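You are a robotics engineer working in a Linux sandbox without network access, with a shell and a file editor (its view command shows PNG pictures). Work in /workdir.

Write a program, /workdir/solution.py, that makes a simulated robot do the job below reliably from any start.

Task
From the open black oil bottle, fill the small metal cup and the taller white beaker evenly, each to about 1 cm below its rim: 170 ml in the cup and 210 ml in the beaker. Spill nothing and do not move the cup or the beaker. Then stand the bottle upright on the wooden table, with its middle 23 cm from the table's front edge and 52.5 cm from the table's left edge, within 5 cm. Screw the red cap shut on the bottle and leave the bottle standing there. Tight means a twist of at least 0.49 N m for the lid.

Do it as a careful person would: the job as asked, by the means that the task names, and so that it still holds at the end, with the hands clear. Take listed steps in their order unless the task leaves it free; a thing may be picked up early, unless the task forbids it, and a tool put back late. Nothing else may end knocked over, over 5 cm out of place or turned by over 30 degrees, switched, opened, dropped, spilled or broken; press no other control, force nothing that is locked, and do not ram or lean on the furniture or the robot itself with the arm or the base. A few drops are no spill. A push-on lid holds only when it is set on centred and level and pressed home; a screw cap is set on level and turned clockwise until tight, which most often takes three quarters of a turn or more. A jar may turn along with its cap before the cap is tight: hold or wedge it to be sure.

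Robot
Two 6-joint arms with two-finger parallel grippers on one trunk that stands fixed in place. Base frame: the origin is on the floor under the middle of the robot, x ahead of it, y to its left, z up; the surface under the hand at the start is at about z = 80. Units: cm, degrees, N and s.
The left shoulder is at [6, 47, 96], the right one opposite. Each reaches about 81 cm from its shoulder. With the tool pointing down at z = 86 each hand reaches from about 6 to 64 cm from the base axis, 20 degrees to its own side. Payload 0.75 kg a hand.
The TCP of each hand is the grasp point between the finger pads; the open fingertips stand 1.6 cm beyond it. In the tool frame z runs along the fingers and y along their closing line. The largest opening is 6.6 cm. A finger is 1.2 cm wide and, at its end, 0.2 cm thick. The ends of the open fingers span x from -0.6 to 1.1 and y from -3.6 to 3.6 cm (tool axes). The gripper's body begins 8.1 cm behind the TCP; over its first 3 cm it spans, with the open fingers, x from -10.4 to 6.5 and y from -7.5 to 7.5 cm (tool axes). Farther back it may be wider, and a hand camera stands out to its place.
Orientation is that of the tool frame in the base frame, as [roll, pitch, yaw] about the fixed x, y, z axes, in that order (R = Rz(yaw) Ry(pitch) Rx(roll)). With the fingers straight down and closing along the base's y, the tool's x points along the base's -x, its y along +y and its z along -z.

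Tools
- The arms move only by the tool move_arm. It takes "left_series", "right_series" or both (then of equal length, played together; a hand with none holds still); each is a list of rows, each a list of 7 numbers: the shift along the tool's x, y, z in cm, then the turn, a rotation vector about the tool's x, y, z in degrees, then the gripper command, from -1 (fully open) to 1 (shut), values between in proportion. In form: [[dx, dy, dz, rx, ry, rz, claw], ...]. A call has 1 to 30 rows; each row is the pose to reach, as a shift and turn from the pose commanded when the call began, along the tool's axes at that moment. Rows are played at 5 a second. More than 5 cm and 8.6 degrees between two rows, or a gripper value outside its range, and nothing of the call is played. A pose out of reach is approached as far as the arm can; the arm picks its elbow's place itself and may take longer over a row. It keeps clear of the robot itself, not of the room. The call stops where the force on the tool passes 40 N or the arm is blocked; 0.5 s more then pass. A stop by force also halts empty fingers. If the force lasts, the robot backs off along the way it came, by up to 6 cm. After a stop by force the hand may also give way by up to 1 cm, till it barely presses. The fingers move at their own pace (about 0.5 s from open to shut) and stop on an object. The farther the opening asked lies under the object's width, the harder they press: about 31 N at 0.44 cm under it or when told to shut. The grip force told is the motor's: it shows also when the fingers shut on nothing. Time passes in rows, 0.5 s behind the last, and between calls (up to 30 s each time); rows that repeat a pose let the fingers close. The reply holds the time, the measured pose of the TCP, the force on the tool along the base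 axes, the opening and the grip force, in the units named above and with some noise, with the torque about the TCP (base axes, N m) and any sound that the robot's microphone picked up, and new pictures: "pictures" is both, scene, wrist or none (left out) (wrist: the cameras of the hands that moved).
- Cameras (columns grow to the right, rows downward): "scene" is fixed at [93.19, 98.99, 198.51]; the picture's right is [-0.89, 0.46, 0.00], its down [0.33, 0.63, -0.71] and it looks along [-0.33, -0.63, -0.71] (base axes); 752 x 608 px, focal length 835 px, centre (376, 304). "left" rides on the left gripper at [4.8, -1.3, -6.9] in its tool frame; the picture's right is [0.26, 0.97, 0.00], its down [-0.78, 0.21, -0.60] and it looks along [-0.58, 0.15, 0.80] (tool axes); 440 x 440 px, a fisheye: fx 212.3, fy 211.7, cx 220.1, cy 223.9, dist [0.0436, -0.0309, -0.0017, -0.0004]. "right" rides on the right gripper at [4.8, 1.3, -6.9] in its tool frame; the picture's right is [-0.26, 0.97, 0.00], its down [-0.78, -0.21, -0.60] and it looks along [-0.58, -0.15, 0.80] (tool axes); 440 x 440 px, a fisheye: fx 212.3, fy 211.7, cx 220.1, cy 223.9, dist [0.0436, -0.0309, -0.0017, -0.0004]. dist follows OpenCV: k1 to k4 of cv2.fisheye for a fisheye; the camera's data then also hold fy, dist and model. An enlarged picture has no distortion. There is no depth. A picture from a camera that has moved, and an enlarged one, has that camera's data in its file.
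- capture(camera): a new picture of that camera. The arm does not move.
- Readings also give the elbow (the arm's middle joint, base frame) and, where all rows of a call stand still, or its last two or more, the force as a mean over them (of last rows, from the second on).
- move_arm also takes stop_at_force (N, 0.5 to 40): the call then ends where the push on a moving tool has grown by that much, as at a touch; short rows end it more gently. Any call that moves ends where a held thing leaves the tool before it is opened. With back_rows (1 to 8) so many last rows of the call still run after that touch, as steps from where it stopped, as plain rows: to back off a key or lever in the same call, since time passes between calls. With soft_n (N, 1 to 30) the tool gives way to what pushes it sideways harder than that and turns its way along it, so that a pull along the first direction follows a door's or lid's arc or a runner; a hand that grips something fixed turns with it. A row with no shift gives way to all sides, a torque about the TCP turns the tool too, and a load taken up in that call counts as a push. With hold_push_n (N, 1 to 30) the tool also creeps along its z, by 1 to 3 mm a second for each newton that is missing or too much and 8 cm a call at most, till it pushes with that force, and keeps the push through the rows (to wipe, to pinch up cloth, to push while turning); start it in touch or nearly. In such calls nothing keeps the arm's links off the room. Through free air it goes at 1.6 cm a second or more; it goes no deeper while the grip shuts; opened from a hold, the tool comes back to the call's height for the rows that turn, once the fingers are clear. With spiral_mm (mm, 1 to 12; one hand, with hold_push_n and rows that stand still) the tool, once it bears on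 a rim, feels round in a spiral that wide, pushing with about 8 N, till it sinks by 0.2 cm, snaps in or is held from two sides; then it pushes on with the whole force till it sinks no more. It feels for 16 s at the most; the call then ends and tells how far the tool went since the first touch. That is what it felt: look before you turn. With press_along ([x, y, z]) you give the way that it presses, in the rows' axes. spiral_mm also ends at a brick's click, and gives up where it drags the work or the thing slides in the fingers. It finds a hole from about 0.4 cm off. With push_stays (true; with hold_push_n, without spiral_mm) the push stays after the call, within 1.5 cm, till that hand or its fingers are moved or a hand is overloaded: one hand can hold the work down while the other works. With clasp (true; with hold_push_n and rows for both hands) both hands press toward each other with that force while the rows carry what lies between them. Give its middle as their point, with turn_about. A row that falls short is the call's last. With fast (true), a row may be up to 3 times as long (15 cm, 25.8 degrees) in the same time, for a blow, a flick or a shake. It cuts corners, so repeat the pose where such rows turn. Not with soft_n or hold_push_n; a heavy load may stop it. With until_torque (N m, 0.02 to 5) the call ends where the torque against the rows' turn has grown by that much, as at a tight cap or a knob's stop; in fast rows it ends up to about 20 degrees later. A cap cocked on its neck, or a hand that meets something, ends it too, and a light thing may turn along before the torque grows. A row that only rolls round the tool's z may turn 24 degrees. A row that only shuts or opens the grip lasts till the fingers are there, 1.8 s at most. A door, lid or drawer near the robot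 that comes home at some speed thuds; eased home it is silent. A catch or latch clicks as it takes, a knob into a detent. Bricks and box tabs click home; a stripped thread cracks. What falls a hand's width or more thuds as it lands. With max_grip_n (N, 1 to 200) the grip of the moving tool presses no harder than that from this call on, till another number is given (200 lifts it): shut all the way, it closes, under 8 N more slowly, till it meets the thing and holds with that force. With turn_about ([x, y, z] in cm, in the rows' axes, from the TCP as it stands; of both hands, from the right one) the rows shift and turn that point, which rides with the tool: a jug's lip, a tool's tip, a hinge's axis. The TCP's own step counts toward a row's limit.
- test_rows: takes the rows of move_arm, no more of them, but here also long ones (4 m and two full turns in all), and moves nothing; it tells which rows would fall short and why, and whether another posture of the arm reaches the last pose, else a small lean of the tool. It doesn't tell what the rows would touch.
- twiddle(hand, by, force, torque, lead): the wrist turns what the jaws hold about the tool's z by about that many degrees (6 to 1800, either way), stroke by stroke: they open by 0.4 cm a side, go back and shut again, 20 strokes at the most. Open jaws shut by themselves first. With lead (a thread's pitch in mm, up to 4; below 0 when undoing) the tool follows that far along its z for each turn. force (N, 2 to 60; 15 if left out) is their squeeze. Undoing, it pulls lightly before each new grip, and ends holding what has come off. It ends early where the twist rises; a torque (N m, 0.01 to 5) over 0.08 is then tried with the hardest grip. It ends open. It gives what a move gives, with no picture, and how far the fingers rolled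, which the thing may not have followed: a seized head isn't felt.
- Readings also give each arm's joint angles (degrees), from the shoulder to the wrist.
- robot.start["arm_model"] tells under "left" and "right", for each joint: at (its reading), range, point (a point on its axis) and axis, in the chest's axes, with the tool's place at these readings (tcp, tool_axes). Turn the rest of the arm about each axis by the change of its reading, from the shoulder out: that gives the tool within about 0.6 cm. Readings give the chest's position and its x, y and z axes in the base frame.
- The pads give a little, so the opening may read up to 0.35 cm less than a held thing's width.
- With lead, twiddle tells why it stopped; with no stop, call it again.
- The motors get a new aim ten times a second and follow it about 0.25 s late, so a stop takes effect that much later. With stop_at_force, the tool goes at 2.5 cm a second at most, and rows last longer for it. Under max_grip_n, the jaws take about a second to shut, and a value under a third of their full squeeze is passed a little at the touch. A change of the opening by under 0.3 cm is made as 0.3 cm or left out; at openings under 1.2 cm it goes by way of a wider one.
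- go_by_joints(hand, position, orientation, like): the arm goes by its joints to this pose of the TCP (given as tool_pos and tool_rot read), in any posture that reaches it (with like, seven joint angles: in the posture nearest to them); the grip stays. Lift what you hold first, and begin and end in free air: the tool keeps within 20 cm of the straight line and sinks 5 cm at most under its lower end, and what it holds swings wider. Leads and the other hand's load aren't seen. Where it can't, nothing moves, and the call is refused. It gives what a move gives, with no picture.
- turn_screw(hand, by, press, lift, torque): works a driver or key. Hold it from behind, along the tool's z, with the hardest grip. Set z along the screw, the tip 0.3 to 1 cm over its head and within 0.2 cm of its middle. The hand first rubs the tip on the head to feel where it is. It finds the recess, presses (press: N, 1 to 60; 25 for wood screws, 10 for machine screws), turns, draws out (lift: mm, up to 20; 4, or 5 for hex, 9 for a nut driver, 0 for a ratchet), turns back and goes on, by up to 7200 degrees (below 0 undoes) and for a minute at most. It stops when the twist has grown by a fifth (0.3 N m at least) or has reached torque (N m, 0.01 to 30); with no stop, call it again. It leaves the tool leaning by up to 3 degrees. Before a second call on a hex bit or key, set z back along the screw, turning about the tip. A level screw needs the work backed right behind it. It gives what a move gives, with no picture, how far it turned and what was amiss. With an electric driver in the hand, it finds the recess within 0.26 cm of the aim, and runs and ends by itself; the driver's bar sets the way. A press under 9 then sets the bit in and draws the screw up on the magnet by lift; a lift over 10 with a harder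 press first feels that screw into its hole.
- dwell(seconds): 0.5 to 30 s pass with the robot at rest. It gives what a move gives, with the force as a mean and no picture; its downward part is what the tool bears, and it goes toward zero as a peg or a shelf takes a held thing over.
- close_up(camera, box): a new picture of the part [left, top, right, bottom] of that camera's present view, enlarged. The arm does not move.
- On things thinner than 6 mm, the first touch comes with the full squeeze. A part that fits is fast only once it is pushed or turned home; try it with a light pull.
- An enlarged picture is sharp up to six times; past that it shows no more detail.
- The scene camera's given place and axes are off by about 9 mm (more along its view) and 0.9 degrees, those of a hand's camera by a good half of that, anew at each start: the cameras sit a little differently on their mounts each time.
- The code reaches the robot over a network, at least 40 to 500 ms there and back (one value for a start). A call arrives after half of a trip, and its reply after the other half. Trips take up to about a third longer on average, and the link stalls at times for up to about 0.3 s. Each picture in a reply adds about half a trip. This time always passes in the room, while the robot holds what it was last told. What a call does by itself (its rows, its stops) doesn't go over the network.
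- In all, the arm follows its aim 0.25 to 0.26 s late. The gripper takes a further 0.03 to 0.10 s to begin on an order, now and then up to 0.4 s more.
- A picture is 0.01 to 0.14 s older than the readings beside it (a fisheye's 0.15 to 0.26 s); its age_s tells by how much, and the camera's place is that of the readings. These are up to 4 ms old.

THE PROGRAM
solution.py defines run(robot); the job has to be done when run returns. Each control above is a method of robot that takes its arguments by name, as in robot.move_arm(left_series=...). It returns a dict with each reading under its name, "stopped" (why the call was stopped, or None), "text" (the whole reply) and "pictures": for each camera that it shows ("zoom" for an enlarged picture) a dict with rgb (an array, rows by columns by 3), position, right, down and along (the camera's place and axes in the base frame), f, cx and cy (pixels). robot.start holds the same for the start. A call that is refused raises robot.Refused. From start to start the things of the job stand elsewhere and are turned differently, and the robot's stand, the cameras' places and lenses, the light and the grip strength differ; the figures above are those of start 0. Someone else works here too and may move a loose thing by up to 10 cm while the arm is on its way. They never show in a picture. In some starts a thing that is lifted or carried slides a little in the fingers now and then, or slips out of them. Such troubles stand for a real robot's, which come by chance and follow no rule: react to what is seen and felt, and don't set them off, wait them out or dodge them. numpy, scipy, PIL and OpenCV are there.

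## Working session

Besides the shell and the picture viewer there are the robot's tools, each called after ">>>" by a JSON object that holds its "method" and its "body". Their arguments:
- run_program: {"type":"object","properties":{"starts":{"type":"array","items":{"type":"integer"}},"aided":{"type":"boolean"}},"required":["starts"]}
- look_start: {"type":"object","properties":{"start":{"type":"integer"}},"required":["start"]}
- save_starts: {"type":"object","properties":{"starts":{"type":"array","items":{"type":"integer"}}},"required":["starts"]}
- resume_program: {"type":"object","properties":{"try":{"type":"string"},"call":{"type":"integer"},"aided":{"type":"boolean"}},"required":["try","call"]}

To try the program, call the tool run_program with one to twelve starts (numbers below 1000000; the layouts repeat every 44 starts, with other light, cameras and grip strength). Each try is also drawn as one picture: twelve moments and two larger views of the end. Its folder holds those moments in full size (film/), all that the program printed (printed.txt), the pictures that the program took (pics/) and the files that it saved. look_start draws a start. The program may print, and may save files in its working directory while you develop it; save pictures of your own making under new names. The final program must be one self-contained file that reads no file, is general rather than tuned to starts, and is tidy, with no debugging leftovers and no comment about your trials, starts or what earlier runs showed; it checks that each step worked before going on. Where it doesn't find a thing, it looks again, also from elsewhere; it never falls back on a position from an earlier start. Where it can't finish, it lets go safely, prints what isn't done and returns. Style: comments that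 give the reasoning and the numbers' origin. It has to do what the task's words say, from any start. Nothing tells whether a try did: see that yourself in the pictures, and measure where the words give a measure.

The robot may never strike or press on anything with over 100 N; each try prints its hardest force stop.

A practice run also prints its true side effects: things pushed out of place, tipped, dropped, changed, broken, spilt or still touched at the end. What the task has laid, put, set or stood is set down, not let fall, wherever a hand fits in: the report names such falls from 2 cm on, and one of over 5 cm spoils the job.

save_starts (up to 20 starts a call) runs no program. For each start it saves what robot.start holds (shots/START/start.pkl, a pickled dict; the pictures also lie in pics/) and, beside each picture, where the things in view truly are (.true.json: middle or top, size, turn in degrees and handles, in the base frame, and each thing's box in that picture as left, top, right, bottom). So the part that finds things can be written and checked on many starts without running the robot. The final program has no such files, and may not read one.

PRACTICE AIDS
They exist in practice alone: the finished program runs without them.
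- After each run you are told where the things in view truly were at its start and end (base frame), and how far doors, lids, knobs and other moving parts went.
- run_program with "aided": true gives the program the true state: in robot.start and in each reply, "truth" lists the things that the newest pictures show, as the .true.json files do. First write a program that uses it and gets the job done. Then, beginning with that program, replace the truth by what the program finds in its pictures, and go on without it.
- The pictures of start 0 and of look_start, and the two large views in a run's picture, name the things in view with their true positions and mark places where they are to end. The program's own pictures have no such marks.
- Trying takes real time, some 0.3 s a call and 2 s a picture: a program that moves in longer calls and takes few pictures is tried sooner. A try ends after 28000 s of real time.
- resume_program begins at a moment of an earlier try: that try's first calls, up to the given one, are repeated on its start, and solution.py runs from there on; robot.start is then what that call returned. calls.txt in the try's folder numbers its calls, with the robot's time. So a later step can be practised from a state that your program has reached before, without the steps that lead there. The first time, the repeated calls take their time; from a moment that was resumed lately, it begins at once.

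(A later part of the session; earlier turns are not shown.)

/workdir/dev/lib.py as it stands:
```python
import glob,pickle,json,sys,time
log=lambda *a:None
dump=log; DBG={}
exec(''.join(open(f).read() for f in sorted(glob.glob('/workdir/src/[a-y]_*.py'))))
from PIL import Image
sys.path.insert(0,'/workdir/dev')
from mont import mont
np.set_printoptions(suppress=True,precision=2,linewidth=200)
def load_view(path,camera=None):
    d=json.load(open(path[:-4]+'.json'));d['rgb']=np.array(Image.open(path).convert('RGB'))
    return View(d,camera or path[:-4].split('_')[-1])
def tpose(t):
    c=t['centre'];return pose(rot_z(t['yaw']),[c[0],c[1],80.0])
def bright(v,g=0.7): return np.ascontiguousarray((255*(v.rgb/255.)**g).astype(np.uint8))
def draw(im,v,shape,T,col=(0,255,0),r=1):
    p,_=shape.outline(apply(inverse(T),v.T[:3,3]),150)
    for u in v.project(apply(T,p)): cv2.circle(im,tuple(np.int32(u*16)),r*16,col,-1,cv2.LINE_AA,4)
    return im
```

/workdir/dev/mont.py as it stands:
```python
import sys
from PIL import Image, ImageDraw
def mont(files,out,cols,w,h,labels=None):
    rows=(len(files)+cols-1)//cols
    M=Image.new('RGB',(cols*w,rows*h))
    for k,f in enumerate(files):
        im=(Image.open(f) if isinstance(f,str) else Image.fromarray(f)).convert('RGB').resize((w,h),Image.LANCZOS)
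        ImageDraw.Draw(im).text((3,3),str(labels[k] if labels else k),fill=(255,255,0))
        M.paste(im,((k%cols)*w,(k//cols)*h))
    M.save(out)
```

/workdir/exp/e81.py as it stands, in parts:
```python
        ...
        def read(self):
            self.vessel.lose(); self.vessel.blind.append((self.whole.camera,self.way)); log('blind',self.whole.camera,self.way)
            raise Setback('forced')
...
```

>>> {"method": "run_program", "body": {"starts": [398283,651030,809856,793219,797832,526478,314607,610106,365537,314941,751592]}}

```text
start 398283: the program ran to its end; ended at 449 s after 336 calls; force stops 0; side effects: none; picture: runs/058_start398283/film.png
truly, at the start (base frame, cm): motor oil bottle middle [50.9, -5.5, 91.1], turned 68.0 degrees; oil cup middle [72.3, -16.2, 83.8], turned 103.0 degrees; coolant beaker middle [62.3, -12.5, 84.5], turned -137.0 degrees; long wooden table top [50.0, -2.5, 80.0], turned 90.0 degrees; lid middle [40.8, 8.0, 81.1], turned 90.0 degrees
truly, at the end (base frame, cm): motor oil bottle middle [42.9, -2.8, 91.1], turned 6.0 degrees; oil cup middle [72.3, -16.2, 83.8], turned 103.0 degrees; coolant beaker middle [62.3, -12.5, 84.5], turned -137.0 degrees; long wooden table top [50.0, -2.5, 80.0], turned 90.0 degrees
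Cup and beaker are filled, and the bottle stands at its place with the cap tight.

start 651030: the program ran to its end; ended at 511 s after 332 calls; force stops 0; side effects: none; picture: runs/058_start651030/film.png
truly, at the start (base frame, cm): motor oil bottle middle [47.2, 11.3, 91.1], turned -113.0 degrees; oil cup middle [59.2, -0.2, 83.8], turned -133.0 degrees; coolant beaker middle [26.9, -10.9, 84.5], turned 133.0 degrees; long wooden table top [50.0, 7.5, 80.0], turned 90.0 degrees; lid middle [29.0, 14.8, 81.1], turned 90.0 degrees
truly, at the end (base frame, cm): motor oil bottle middle [43.3, 7.6, 91.1], turned -93.0 degrees; oil cup middle [59.2, -0.2, 83.8], turned -133.0 degrees; coolant beaker middle [26.9, -10.9, 84.5], turned 133.0 degrees; long wooden table top [50.0, 7.5, 80.0], turned 90.0 degrees
Cup and beaker are filled, and the bottle stands at its place with the cap tight.

start 809856: the program ran to its end; ended at 441 s after 293 calls; force stops 0; side effects: none; picture: runs/058_start809856/film.png
truly, at the start (base frame, cm): motor oil bottle middle [44.8, 0.8, 91.1], turned -72.0 degrees; oil cup middle [63.4, -10.7, 83.8], turned 6.0 degrees; coolant beaker middle [35.0, -25.7, 84.5], turned 70.0 degrees; long wooden table top [50.0, 7.5, 80.0], turned 90.0 degrees; lid middle [29.0, 5.7, 81.1], turned 90.0 degrees
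truly, at the end (base frame, cm): motor oil bottle middle [43.2, 6.8, 91.1], turned -90.0 degrees; oil cup middle [63.4, -10.7, 83.8], turned 6.0 degrees; coolant beaker middle [35.0, -25.7, 84.5], turned 70.0 degrees; long wooden table top [50.0, 7.5, 80.0], turned 90.0 degrees; lid middle [43.2, 6.8, 101.5], turned -81.0 degrees
Cup and beaker are filled, and the bottle stands at its place with the cap tight.

start 793219: the program ran to its end; ended at 411 s after 311 calls; force stops 0; side effects: none; picture: runs/058_start793219/film.png
truly, at the start (base frame, cm): motor oil bottle middle [36.9, -13.3, 91.1], turned -12.0 degrees; oil cup middle [66.5, -16.0, 83.8], turned -30.0 degrees; coolant beaker middle [39.1, -23.7, 84.5], turned -139.0 degrees; long wooden table top [55.0, 7.5, 80.0], turned 90.0 degrees; lid middle [34.0, 10.0, 81.1], turned 90.0 degrees
truly, at the end (base frame, cm): motor oil bottle middle [48.1, 8.1, 91.1], turned 75.0 degrees; oil cup middle [66.5, -16.0, 83.8], turned -30.0 degrees; coolant beaker middle [39.1, -23.7, 84.5], turned -139.0 degrees; long wooden table top [55.0, 7.5, 80.0], turned 90.0 degrees
Cup and beaker are filled, and the bottle stands at its place with the cap tight.

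start 797832: the program ran to its end; ended at 496 s after 288 calls; force stops 0; side effects: none; picture: runs/058_start797832/film.png
truly, at the start (base frame, cm): motor oil bottle middle [45.9, -6.7, 91.1], turned -15.0 degrees; oil cup middle [62.8, -20.5, 83.8], turned 162.0 degrees; coolant beaker middle [33.6, -19.2, 84.5], turned -104.0 degrees; long wooden table top [55.0, 12.5, 80.0], turned 90.0 degrees; lid middle [34.0, 7.1, 81.1], turned 90.0 degrees
truly, at the end (base frame, cm): motor oil bottle middle [48.1, 12.0, 91.1], turned 74.0 degrees; oil cup middle [62.8, -20.5, 83.8], turned 162.0 degrees; coolant beaker middle [33.6, -19.2, 84.5], turned -104.0 degrees; long wooden table top [55.0, 12.5, 80.0], turned 90.0 degrees; lid middle [48.1, 12.0, 101.5], turned -144.0 degrees
Cup and beaker are filled, and the bottle stands at its place with the cap tight.

start 526478: the program ran to its end; ended at 493 s after 266 calls; force stops 0; side effects: none; picture: runs/058_start526478/film.png
truly, at the start (base frame, cm): motor oil bottle middle [38.2, -5.3, 91.1], turned 4.0 degrees; oil cup middle [51.4, -16.6, 83.8], turned 2.0 degrees; coolant beaker middle [38.4, -37.3, 84.5], turned 63.0 degrees; long wooden table top [55.0, 2.5, 80.0], turned 90.0 degrees; lid middle [34.0, 2.5, 81.1], turned 90.0 degrees
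truly, at the end (base frame, cm): motor oil bottle middle [48.5, 2.2, 91.1], turned 75.0 degrees; oil cup middle [51.4, -16.6, 83.8], turned 2.0 degrees; coolant beaker middle [38.4, -37.3, 84.5], turned 63.0 degrees; long wooden table top [55.0, 2.5, 80.0], turned 90.0 degrees
Cup and beaker are filled, and the bottle stands at its place with the cap tight.

start 314607: the program ran to its end; ended at 426 s after 279 calls; force stops 0; side effects: none; picture: runs/058_start314607/film.png
truly, at the start (base frame, cm): motor oil bottle middle [29.4, 4.9, 91.1], turned 116.0 degrees; oil cup middle [55.9, 1.3, 83.8], turned 88.0 degrees; coolant beaker middle [43.4, -14.6, 84.5], turned -71.0 degrees; long wooden table top [55.0, 12.5, 80.0], turned 90.0 degrees; lid middle [34.0, 19.9, 81.1], turned 90.0 degrees
truly, at the end (base frame, cm): motor oil bottle middle [48.5, 12.7, 91.1], turned 81.0 degrees; oil cup middle [55.9, 1.3, 83.8], turned 88.0 degrees; coolant beaker middle [43.4, -14.6, 84.5], turned -71.0 degrees; long wooden table top [55.0, 12.5, 80.0], turned 90.0 degrees; lid middle [48.5, 12.7, 101.5], turned -86.0 degrees
Cup and beaker are filled, and the bottle stands at its place with the cap tight.

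start 610106: the program ran to its end; ended at 524 s after 343 calls; force stops 0; side effects: none; picture: runs/058_start610106/film.png
truly, at the start (base frame, cm): motor oil bottle middle [63.1, 8.9, 91.1], turned -137.0 degrees; oil cup middle [69.6, -9.7, 83.8], turned 37.0 degrees; coolant beaker middle [44.0, -18.1, 84.5], turned 173.0 degrees; long wooden table top [50.0, -2.5, 80.0], turned 90.0 degrees; lid middle [44.9, 8.0, 81.1], turned 90.0 degrees
truly, at the end (base frame, cm): motor oil bottle middle [42.7, -2.8, 91.1], turned -150.0 degrees; oil cup middle [69.6, -9.7, 83.8], turned 37.0 degrees; coolant beaker middle [44.0, -18.1, 84.5], turned 173.0 degrees; long wooden table top [50.0, -2.5, 80.0], turned 90.0 degrees
Cup and beaker are filled, and the bottle stands at its place with the cap tight.

start 365537: the program ran to its end; ended at 592 s after 297 calls; force stops 0; side effects: none; picture: runs/058_start365537/film.png
truly, at the start (base frame, cm): motor oil bottle middle [37.3, -1.2, 91.1], turned 61.0 degrees; oil cup middle [55.5, -16.2, 83.8], turned -101.0 degrees; coolant beaker middle [27.5, -16.2, 84.5], turned 147.0 degrees; long wooden table top [50.0, -2.5, 80.0], turned 90.0 degrees; lid middle [23.2, 8.0, 81.1], turned 90.0 degrees
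truly, at the end (base frame, cm): motor oil bottle middle [43.1, -2.9, 91.1], turned 87.0 degrees; oil cup middle [55.5, -16.2, 83.8], turned -101.0 degrees; coolant beaker middle [27.5, -16.2, 84.5], turned 147.0 degrees; long wooden table top [50.0, -2.5, 80.0], turned 90.0 degrees
Cup and beaker are filled, and the bottle stands at its place with the cap tight.

start 314941: the program ran to its end; ended at 424 s after 309 calls; force stops 0; side effects: none; picture: runs/058_start314941/film.png
truly, at the start (base frame, cm): motor oil bottle middle [28.1, -5.6, 91.1], turned 18.0 degrees; oil cup middle [56.5, -18.0, 83.8], turned -179.0 degrees; coolant beaker middle [41.3, -18.3, 84.5], turned 84.0 degrees; long wooden table top [50.0, 7.5, 80.0], turned 90.0 degrees; lid middle [29.0, 12.5, 81.1], turned 90.0 degrees
truly, at the end (base frame, cm): motor oil bottle middle [43.0, 7.5, 91.1], turned 102.0 degrees; oil cup middle [56.5, -18.0, 83.8], turned -179.0 degrees; coolant beaker middle [41.3, -18.3, 84.5], turned 84.0 degrees; long wooden table top [50.0, 7.5, 80.0], turned 90.0 degrees
Cup and beaker are filled, and the bottle stands at its place with the cap tight.

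start 751592: the program ran to its end; ended at 568 s after 367 calls; force stops 0; side effects: none; picture: runs/058_start751592/film.png
truly, at the start (base frame, cm): motor oil bottle middle [31.2, 7.3, 91.1], turned 154.0 degrees; oil cup middle [56.5, 3.0, 83.8], turned -59.0 degrees; coolant beaker middle [51.7, -8.3, 84.5], turned 132.0 degrees; long wooden table top [55.0, 22.5, 80.0], turned 90.0 degrees; lid middle [34.0, 22.4, 81.1], turned 90.0 degrees
truly, at the end (base frame, cm): motor oil bottle middle [49.2, 18.6, 91.1], turned -119.0 degrees; oil cup middle [56.5, 3.0, 83.8], turned -59.0 degrees; coolant beaker middle [51.7, -8.3, 84.5], turned 132.0 degrees; long wooden table top [55.0, 22.5, 80.0], turned 90.0 degrees; lid middle [49.2, 18.6, 101.5], turned -138.0 degrees
Cup and beaker are filled, and the bottle stands at its place with the cap tight.
```

```bash
cd /workdir && cat > dev/truth_058.txt <<'E'
398283 72.3 -16.2 62.3 -12.5 -2.5 42.9 -2.8
651030 59.2 -0.2 26.9 -10.9 7.5 43.3 7.6
809856 63.4 -10.7 35.0 -25.7 7.5 43.2 6.8
793219 66.5 -16.0 39.1 -23.7 7.5 43.1 8.1
797832 62.8 -20.5 33.6 -19.2 12.5 43.1 12.0
526478 51.4 -16.6 38.4 -37.3 2.5 43.5 2.2
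314607 55.9 1.3 43.4 -14.6 12.5 43.5 12.7
610106 69.6 -9.7 44.0 -18.1 -2.5 42.7 -2.8
365537 55.5 -16.2 27.5 -16.2 -2.5 43.1 -2.9
314941 56.5 -18.0 41.3 -18.3 7.5 43.0 7.5
751592 56.5 3.0 51.7 -8.3 22.5 44.2 18.6
E
python3 dev/levels.py 058; cat runs/058_start751592/printed.txt; grep -n "def spots\|def place\|GOAL\|goal" src/*.py | head -40
```

```text
398283 cup: 0.95 cm under rim, 167 ml (fit 0.91); beaker: 1.04 cm under rim, 217 ml (fit 0.99); bottle 0.3 cm off
651030 cup: 0.95 cm under rim, 167 ml (fit 0.97); beaker: 1.31 cm under rim, 208 ml (fit 0.74); bottle 0.3 cm off
809856 cup: 0.95 cm under rim, 167 ml (fit 0.98); beaker: 1.22 cm under rim, 211 ml (fit 0.96); bottle 0.7 cm off
793219 cup: 0.95 cm under rim, 167 ml (fit 0.98); beaker: 1.13 cm under rim, 214 ml (fit 0.97); bottle 0.6 cm off
797832 cup: 7.50 cm under rim, -3 ml (fit 0.22); beaker: 9.00 cm under rim, -8 ml (fit 0.28); bottle 0.5 cm off
526478 cup: 0.80 cm under rim, 171 ml (fit 0.93); beaker: 1.28 cm under rim, 209 ml (fit 0.96); bottle 0.6 cm off
314607 cup: 0.89 cm under rim, 169 ml (fit 0.93); beaker: 1.19 cm under rim, 212 ml (fit 0.91); bottle 0.5 cm off
610106 cup: 0.86 cm under rim, 170 ml (fit 0.97); beaker: 1.13 cm under rim, 214 ml (fit 0.99); bottle 0.4 cm off
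365537 cup: 0.77 cm under rim, 172 ml (fit 0.94); beaker: 1.10 cm under rim, 215 ml (fit 0.93); bottle 0.4 cm off
314941 cup: 1.04 cm under rim, 164 ml (fit 0.97); beaker: 1.07 cm under rim, 216 ml (fit 0.99); bottle 0.0 cm off
751592 cup: 0.89 cm under rim, 169 ml (fit 0.95); beaker: 1.25 cm under rim, 210 ml (fit 0.81); bottle 4.1 cm off
Cup and beaker are filled, and the bottle stands at its place with the cap tight.
src/b_arm.py:122:def placed(T, balls):
src/h_find.py:94:    def place(self):
src/i_scene.py:31:    def goal(self):
src/k_choose.py:206:    left screws the cap on; best first. The places lie within 3.3 cm of the goal, of the 5 allowed,
src/k_choose.py:209:    inward = azimuth(kin.shoulder - scene.goal)
src/k_choose.py:212:        for place in [scene.goal + off * heading(inward + a) for a in range(0, 360, 45 if off else 360)]:
src/l_work.py:38:    for number, goal in enumerate(postures):
src/l_work.py:39:        if way := space.route(hand.joints, goal):
src/l_work.py:46:    log('travel', hand.side, number, len(way), goal.round())  #DBG
src/l_work.py:66:    sights = np.array([*spots, *things, scene.goal + 20.0 * UP])
src/l_work.py:136:        spots = (scene.goal + [0, y, 0] for y in (0.0, -15.0, 15.0))
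src/n_cap.py:76:    """Stands the bottle at its goal, with the right hand keeping hold of it. The cap is picked up
src/n_cap.py:87:    log('stand', (stand.T[:3, 3] - scene.goal).round(1), azimuth(stand.T[:3, 0]))  #DBG
src/z_run.py:9:        put_down(scene, hand, scene.goal if hand.held is scene.bottle else hand.held.place)
src/z_run.py:20:    if scene.bottle not in scene.standing() or np.linalg.norm(scene.bottle.place - scene.goal) > 5.0:
```

View /workdir/runs/058_start751592/film.png

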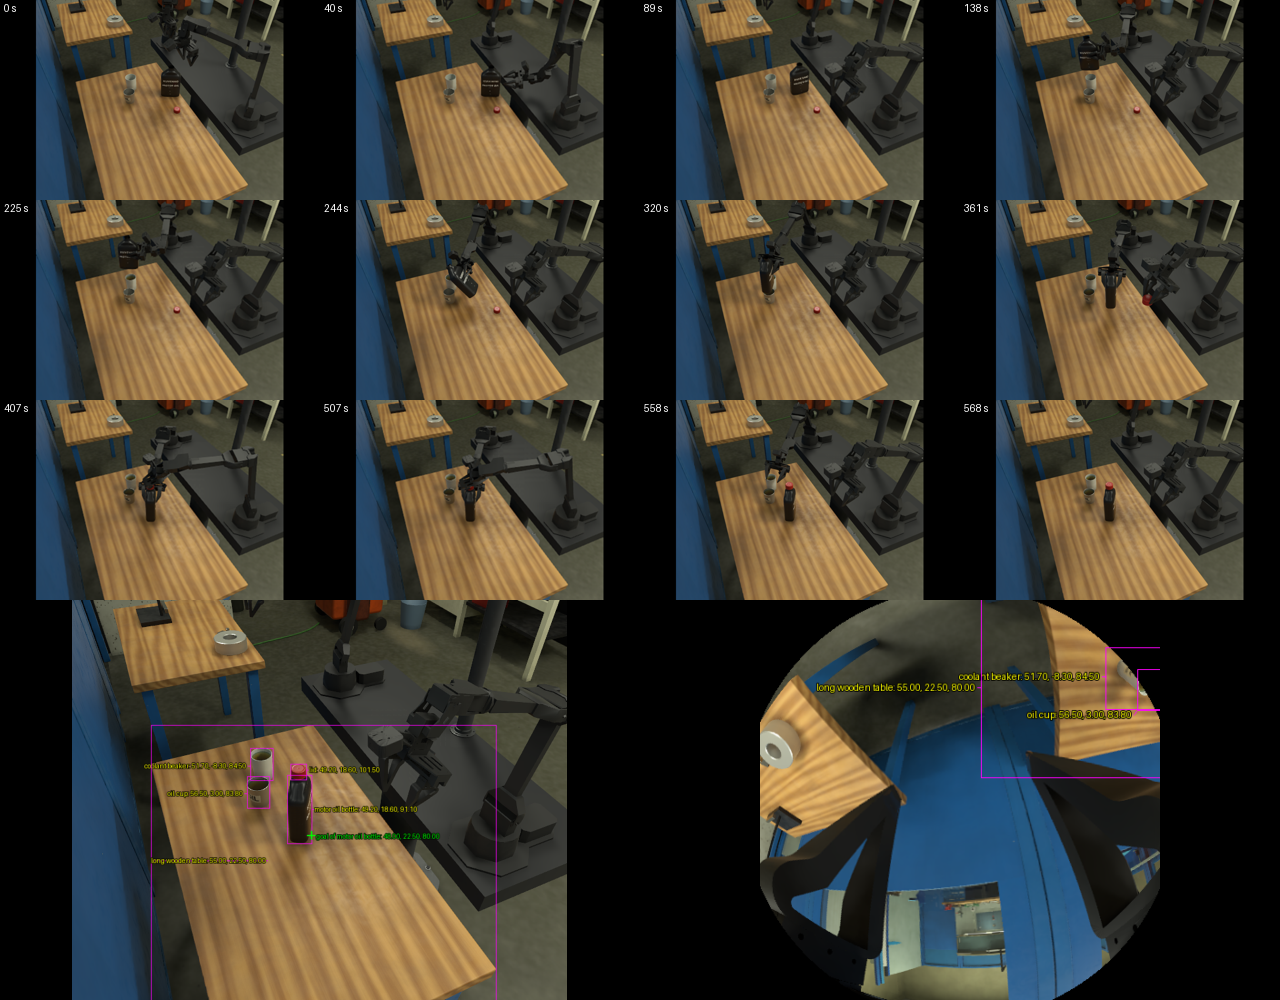

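View /workdir/dev/levels_058.png

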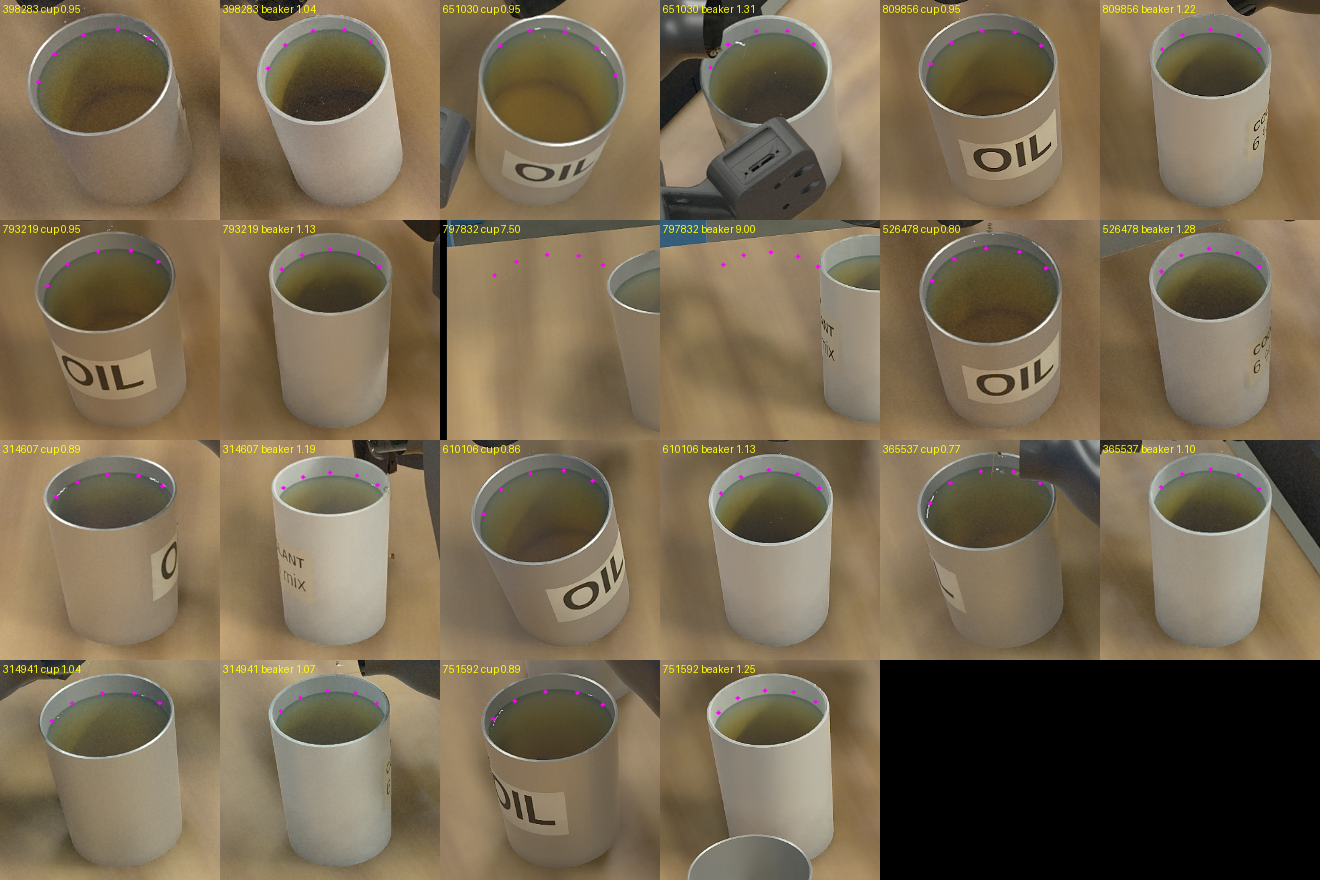

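```bash
cd /workdir && cat dev/levels.py; sed -n 195,260p src/k_choose.py; sed -n 70,150p src/n_cap.py
```

```text
"""Levels in the last picture of each pour of a run; true places come from the run's report."""
import sys,re,os
exec(open('/workdir/dev/lib.py').read())
def levels(run,start,cup,beaker,ty):
    d=f'/workdir/runs/{run}_start{start}'
    calls=[l.split()[-1] for l in open(d+'/calls.txt')]
    num=lambda p:int(os.path.basename(p).split('_')[0])
    zooms=sorted(glob.glob(d+'/pics/*_zoom.png'),key=num)
    idx=[i for i,c in enumerate(calls) if c=='close_up']
    assert len(idx)==len(zooms),(len(idx),len(zooms))
    vs=[Vessel('cup',CUP,170.,(0.15,2.67,3.15)),Vessel('beaker',BEAKER,210.,(0.3,2.85,3.19))]
    for v,p in zip(vs,(cup,beaker)): v.T=pose(None,[*p,80.])
    whole=load_view(sorted(glob.glob(d+'/pics/*_scene.png'),key=num)[-1])
    cam=Node(whole.given,(.55,.55,1.4,.6,.6,.6),axes=whole.given[:3,:3])
    ss=[Sight(whole,cam,TABLE,Node(pose(None,[50,ty,80])),0.1,300)]+[Sight(whole,cam,v.shape,Node(v.T),0.05,60) for v in vs]
    search(ss,[cam],1,(17,17,9,9,5,5,3,3,2,2)); refine(ss,[cam]); C=cam.T
    out={}
    for i,z in zip(idx,zooms):
        if calls[i-1]!='dwell': continue
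        best=None
        for v in vs:
            view=load_view(z,'scene'); scene_cam=np.linalg.norm(view.given[:3,3]-whole.given[:3,3])<0.5
            if scene_cam: view.T=C@inverse(whole.given)@view.given
            if scene_cam and not view.usable(view.project(v.top[None])).any(): continue
            cam=Node(view.T,(0,0,0,.12,.12,.12) if scene_cam else (1,1,1,3,3,3))
            s=Sight(view,cam,v.shape,Node(v.T),0.03)
            search([s],[cam],2 if scene_cam else 6,(9,9,5,5,3,3,2),1500); refine([s],[cam])
            if best is None or s.match*s.shown>best[0]: best=(s.match*s.shown,v,view,scene_cam)
        m,v,view,scene_cam=best
        zz,c,seen=far_wall(view,v); dry=np.median(blueness(c)[:10][seen[:10]])
        l=oil_level(zz,c,seen,dry)
        uv=view.project(v.corners()); mid=(uv.min(0)+uv.max(0))/2; h=np.ptp(uv,axis=0).max()*0.58
        M=np.array([[110/h,0,110-mid[0]*110/h],[0,110/h,110-mid[1]*110/h]])
        im=cv2.warpAffine(bright(view,0.6),M,(220,220),flags=cv2.INTER_AREA)
        far=azimuth(v.top-view.T[:3,3]); H=v.shape.height-1
        for a in (-60,-30,0,30,60):
            u=view.project(v.place+H*UP+v.radius(H)*heading(far+a)); u=M@[*u,1]
            cv2.circle(im,tuple(np.int32(u*16)),24,(255,0,255),-1,cv2.LINE_AA,4)
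        out[v.name]=(im,v.shape.height-l,v.volume(l),m,'' if scene_cam else ' hand cam')
    return out
if __name__=='__main__':
    run=sys.argv[1]; ims=[];labs=[]
    for l in open(f'/workdir/dev/truth_{run}.txt'):
        s,*p=l.split(); p=list(map(float,p)); o=levels(run,s,p[:2],p[2:4],p[4])
        print(s,*[f'{n}: {o[n][1]:.2f} cm under rim, {o[n][2]:.0f} ml (fit {o[n][3]:.2f}{o[n][4]});' if n in o else n+' ?' for n in('cup','beaker')],f'bottle {np.hypot(p[5]-43,p[6]-p[4]):.1f} cm off',flush=True)
        for n in('cup','beaker'):
            if n in o: ims.append(o[n][0]);labs.append(f'{s} {n} {o[n][1]:.2f}')
    mont(ims,f'/workdir/dev/levels_{run}.png',6,220,220,labs)
        at, balls = B @ inverse(grasp), placed(B, BOTTLE_BALLS)
        if all(t.clearance(balls, T) > 1.5 for t, T in space.places.items()):
            out = shifted(at, UP - 9.0 * B[:3, :3] @ back)
            poses = [shifted(at, 11.0 * UP), shifted(at, 4.0 * UP), at, blend(at, out, 0.5), out]
            found += [(grade - effort(hand.joints, path[0]) / 1000, B, path[:3])
                      for path, grade in space.paths(poses, 1.2, 1.0)]
    return sorted(found, key=lambda f: -f[0])


def stands(scene, grasp, pitches):
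    """(grade up to 1, stand) for standing the bottle so that the right hand can keep hold while the
    left screws the cap on; best first. The places lie within 3.3 cm of the goal, of the 5 allowed,
    and the nearest good one ends the search."""
    kin, found = scene.rig.right.kin, []
    inward = azimuth(kin.shoulder - scene.goal)
    for off in (0.0, 1.2, 2.3, 3.3):
        cost = 0.02 * off ** 2
        for place in [scene.goal + off * heading(inward + a) for a in range(0, 360, 45 if off else 360)]:
            usable = [pitch for pitch in pitches if len(best_stroke(scene, place, pitch, NOBODY)) > 4]
            for grade, B, path in set_downs(scene, grasp, place) if usable else []:
                if found and min(grade + 0.5, 1.0) - cost < max(f[0] for f in found) - 0.1:
                    break
                holder = body_balls(kin, path[-1], BODY_WIDTH)
                for pitch in usable:
                    span = 7.5 * (len(best_stroke(scene, place, pitch, holder)) - 1)
                    if span >= 30.0:
                        ease = min(grade + 0.5, span / 60.0, 1.0) - cost
                        found.append((ease, Stand(B, path, pitch)))
                        if ease > 0.95 - cost:
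                            return sorted(found, key=lambda f: -f[0])
        if found and max(f[0] for f in found) > 0.85 - cost:
            break
    return sorted(found, key=lambda f: -f[0])


def pouring_order(scene):
    """The cup first, unless it stands so far out that the full bottle would strain the shoulder."""
    options = pours(scene, scene.cup, inverse(body_grasps(BODY_HOLDS)[0].tool))
    easy = options and options[0][1].strain < 0.1
    return [scene.cup, scene.beaker] if easy else [scene.beaker, scene.cup]


def hold_grade(scene, hold, vessels):
    """How well the right hand can pour into the vessels and stand the bottle with this hold."""
    grasp = inverse(body_grasps([hold])[0].tool)
    plans = [pours(scene, vessel, grasp, sum(v.wanted - v.filled for v in vessels[:i]))
             for i, vessel in enumerate(vessels)] + [stands(scene, grasp, CAP_PITCHES)]
    return min(min(options[0][0], 1.0) if options else -9.0 for options in plans)


def handovers(scene, holds):
    """(grade, hand, grasp, postures, new pose) for setting the bottle where the right hand can take
    it by the body; best first. It is carried just above the table, so the way must be free."""
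    rig, bottle = scene.rig, scene.bottle
    # A nearly level hand at the neck reaches farthest, but can hardly lift there: it is the last resort.
    for kinds in (body_grasps(BODY_HOLDS[:1]) + neck_grasps((50.0, 30.0)), neck_grasps((15.0, 5.0))):
        if grasps := [(hand, *way) for hand in rig.hands if not hand.held
                      for way in reachable(scene, hand, bottle, bottle.T, kinds, NOBODY)]:
            break
    others, targets = [t for t in scene.standing() if t is not bottle], []
    yaw = azimuth(bottle.T[:3, 0])
    for place in bottle.place + grid(range(-25, 26, 5), range(-20, 21, 5), 0.0).reshape(-1, 3):
        if (np.abs(place - scene.table[:3, 3])[:2] < [TABLE_DEPTH / 2 - 9, TABLE_WIDTH / 2 - 9]).all():
            for skew in (-60, -30, 0, 30, 60):
                turn = wrap(azimuth(place - rig.right.kin.shoulder) + skew - yaw, 180.0)
                cost = np.linalg.norm(place - bottle.place) / 40 + abs(turn) / 200

def cap_pitch(hand):
    return angle_between(inverse(hand.grasp)[:3, 2], UP) - 90.0


def stand_bottle(scene):
    """Stands the bottle at its goal, with the right hand keeping hold of it. The cap is picked up
    before, while nothing stands in the left hand's way."""
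    rig, hand, bottle = scene.rig, scene.rig.right, scene.bottle
    hold_bottle(scene, [])
    fetch_cap(scene)
    # The cap waits low and well inside the table's edges, where a slip would do least harm.
    park(scene, rig.left, apply(scene.table, [-10.0, 28.0, 7.5]))
    options = [stand for _, stand in stands(scene, hand.grasp, [cap_pitch(rig.left)])[:6]]
    if not options:
        raise Unfinished("there is no way to stand the bottle and reach its neck")
    stand = options[travel(scene, hand, [stand.path[0] for stand in options])]
    log('stand', (stand.T[:3, 3] - scene.goal).round(1), azimuth(stand.T[:3, 0]))  #DBG
    go_along(hand, between(hand.joints, stand.path[1]), speed=8.0)
    watch(scene)
    check_grasp(scene, hand)
    set_down(hand, stand.T)
    # Let go, it stands flat on its bottom; taken again, it stays so.
    hand.grip(SHUT, 4)
    st(hand, 'regrip', bottle)  #DBG
    if abs(hand.opening - BODY_WIDTH) > 0.45:
        release(hand)
        bottle.T = None
        raise Setback("the bottle is not between the fingers")
    T, seen = scene.fit(scene.close_view(scene.view(), bottle, stand.T), bottle, stand.T, 0.6, 2.5)
    log('stood', round(seen.match, 2), round(seen.shown, 2), (T - stand.T)[:2, 3].round(2), round(gap(T, stand.T)[1], 1))  #DBG
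    if seen.match > 0.6 and seen.shown > 0.25:
        bottle.T = T
    hand.held, hand.grasp = bottle, inverse(hand.pose) @ bottle.T


def sight_mouth(scene):
    """The middle of the bottle's mouth by the left hand's camera, or None. The same picture also
    corrects how the cap lies in the fingers."""
    rig, hand = scene.rig, scene.rig.left
    mouth = pose(None, scene.neck + BOTTLE.height * UP)
    whole = scene.view(hand)
    points = np.concatenate([scene.cap.corners(hand.pose @ hand.grasp), apply(mouth, circle(0.0, 2.6, 8))])
    view = rig.zoom(whole, points, 0.1)
    hide_fingers(view, hand.pose, hand.opening)
    scene.track(hand, view)
    hide_shape(view, CAP, hand.pose @ hand.grasp, 4)
    for spread, shrink in ((0.6, 3), (1.2, 6)):
        node = Node(mouth, (spread, spread, 0.4, 0.5, 0.5, 0))
        seen = Sight(view, Node(view.T), MOUTH, node, 0.01)
        search([seen], [node], shrink, (9, 9, 5, 5, 3, 3, 2, 2), 800)
        refine([seen], [node])
        log('mouth', round(seen.match, 2), round(seen.shown, 2), (node.T - mouth)[:3, 3].round(2), 'cap', DBG['track'])  #DBG
        if seen.match > 0.6 and seen.shown > 0.4:
            return node.T[:3, 3]
    return None


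def feel_round(hand, middle):
    """Slides the cap on the neck's rim in a widening spiral about a pose that presses lightly. Returns
    whether it dropped in, which it does within 0.1 cm of the axis; the turns lie about that far apart."""
    height = hand.pose[2, 3]
    for turns in np.arange(1.0, 8.0, 1 / 16).reshape(-1, 16):
        path = hand.kin.follow(hand.joints, [shifted(middle, 0.12 * t * heading(360.0 * t)) for t in turns])
        if path:
            hand.drive(path, speed=1.5)
        if hand.pose[2, 3] < height - 0.3:
            log('spiral', turns[0])  #DBG
            return True
    return False


def seat_cap(scene, posture):
    """Sets the cap level on the neck, with the left arm near a posture."""
    hand = scene.rig.left
    start = hand.kin.chain(posture)[2]

    def level_cap(point):
        """The hand's pose with the cap level and the middle of its lower edge at a point."""
        tool = inverse(hand.grasp)
        return pose(rot_z(azimuth(start[:3, 2]) - azimuth(tool[:3, 2])), point) @ tool
```

```bash
cd /workdir && sed -i 's/def levels(run,start,cup,beaker,ty):/def levels(run,start,cup,beaker,ty,tx=50):/; s/Node(pose(None,\[50,ty,80\]))/Node(pose(None,[tx,ty,80]))/; s/o=levels(run,s,p\[:2\],p\[2:4\],p\[4\])/tx=p[7] if len(p)>7 else 50; o=levels(run,s,p[:2],p[2:4],p[4],tx)/; s/np.hypot(p\[5\]-43,/np.hypot(p[5]-tx+7,/' dev/levels.py && cat > dev/truth_058.txt <<'E'
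398283 72.3 -16.2 62.3 -12.5 -2.5 42.9 -2.8
651030 59.2 -0.2 26.9 -10.9 7.5 43.3 7.6
809856 63.4 -10.7 35.0 -25.7 7.5 43.2 6.8
793219 66.5 -16.0 39.1 -23.7 7.5 48.1 8.1 55
797832 62.8 -20.5 33.6 -19.2 12.5 48.1 12.0 55
526478 51.4 -16.6 38.4 -37.3 2.5 48.5 2.2 55
314607 55.9 1.3 43.4 -14.6 12.5 48.5 12.7 55
610106 69.6 -9.7 44.0 -18.1 -2.5 42.7 -2.8
365537 55.5 -16.2 27.5 -16.2 -2.5 43.1 -2.9
314941 56.5 -18.0 41.3 -18.3 7.5 43.0 7.5
751592 56.5 3.0 51.7 -8.3 22.5 49.2 18.6 55
E
python3 dev/levels.py 058; cat > /tmp/m.py <<'E'
import glob,sys
exec(open('/workdir/dev/lib.py').read())
run=sys.argv[1]
ds=sorted(glob.glob(f'/workdir/runs/{run}_start*'))
fs=[sorted(glob.glob(d+'/film/*'))[-1] for d in ds]
print(fs[0], sorted(glob.glob(ds[0]+'/film/*')))
mont(fs,f'/workdir/dev/ends_{run}.png',4,376,304,[d.split('start')[-1] for d in ds])
E
python3 /tmp/m.py 058
```

```text
398283 cup: 0.95 cm under rim, 167 ml (fit 0.91); beaker: 1.04 cm under rim, 217 ml (fit 0.99); bottle 0.3 cm off
651030 cup: 0.95 cm under rim, 167 ml (fit 0.97); beaker: 1.31 cm under rim, 208 ml (fit 0.74); bottle 0.3 cm off
809856 cup: 0.95 cm under rim, 167 ml (fit 0.98); beaker: 1.22 cm under rim, 211 ml (fit 0.96); bottle 0.7 cm off
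793219 cup: 0.98 cm under rim, 166 ml (fit 0.97); beaker: 1.13 cm under rim, 214 ml (fit 0.97); bottle 0.6 cm off
797832 cup: 0.92 cm under rim, 168 ml (fit 0.97); beaker: 1.28 cm under rim, 209 ml (fit 0.91); bottle 0.5 cm off
526478 cup: 0.80 cm under rim, 171 ml (fit 0.93); beaker: 1.28 cm under rim, 209 ml (fit 0.96); bottle 0.6 cm off
314607 cup: 0.89 cm under rim, 169 ml (fit 0.93); beaker: 1.19 cm under rim, 212 ml (fit 0.91); bottle 0.5 cm off
610106 cup: 0.86 cm under rim, 170 ml (fit 0.97); beaker: 1.13 cm under rim, 214 ml (fit 0.99); bottle 0.4 cm off
365537 cup: 0.77 cm under rim, 172 ml (fit 0.94); beaker: 1.10 cm under rim, 215 ml (fit 0.93); bottle 0.4 cm off
314941 cup: 1.04 cm under rim, 164 ml (fit 0.97); beaker: 1.07 cm under rim, 216 ml (fit 0.99); bottle 0.0 cm off
751592 cup: 0.89 cm under rim, 169 ml (fit 0.95); beaker: 1.25 cm under rim, 210 ml (fit 0.84); bottle 4.1 cm off
/workdir/runs/058_start314607/film/11_426s.png ['/workdir/runs/058_start314607/film/00_0s.png', '/workdir/runs/058_start314607/film/01_27s.png', '/workdir/runs/058_start314607/film/02_55s.png', '/workdir/runs/058_start314607/film/03_74s.png', '/workdir/runs/058_start314607/film/04_123s.png', '/workdir/runs/058_start314607/film/05_159s.png', '/workdir/runs/058_start314607/film/06_229s.png', '/workdir/runs/058_start314607/film/07_254s.png', '/workdir/runs/058_start314607/film/08_274s.png', '/workdir/runs/058_start314607/film/09_312s.png', '/workdir/runs/058_start314607/film/10_389s.png', '/workdir/runs/058_start314607/film/11_426s.png']
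```

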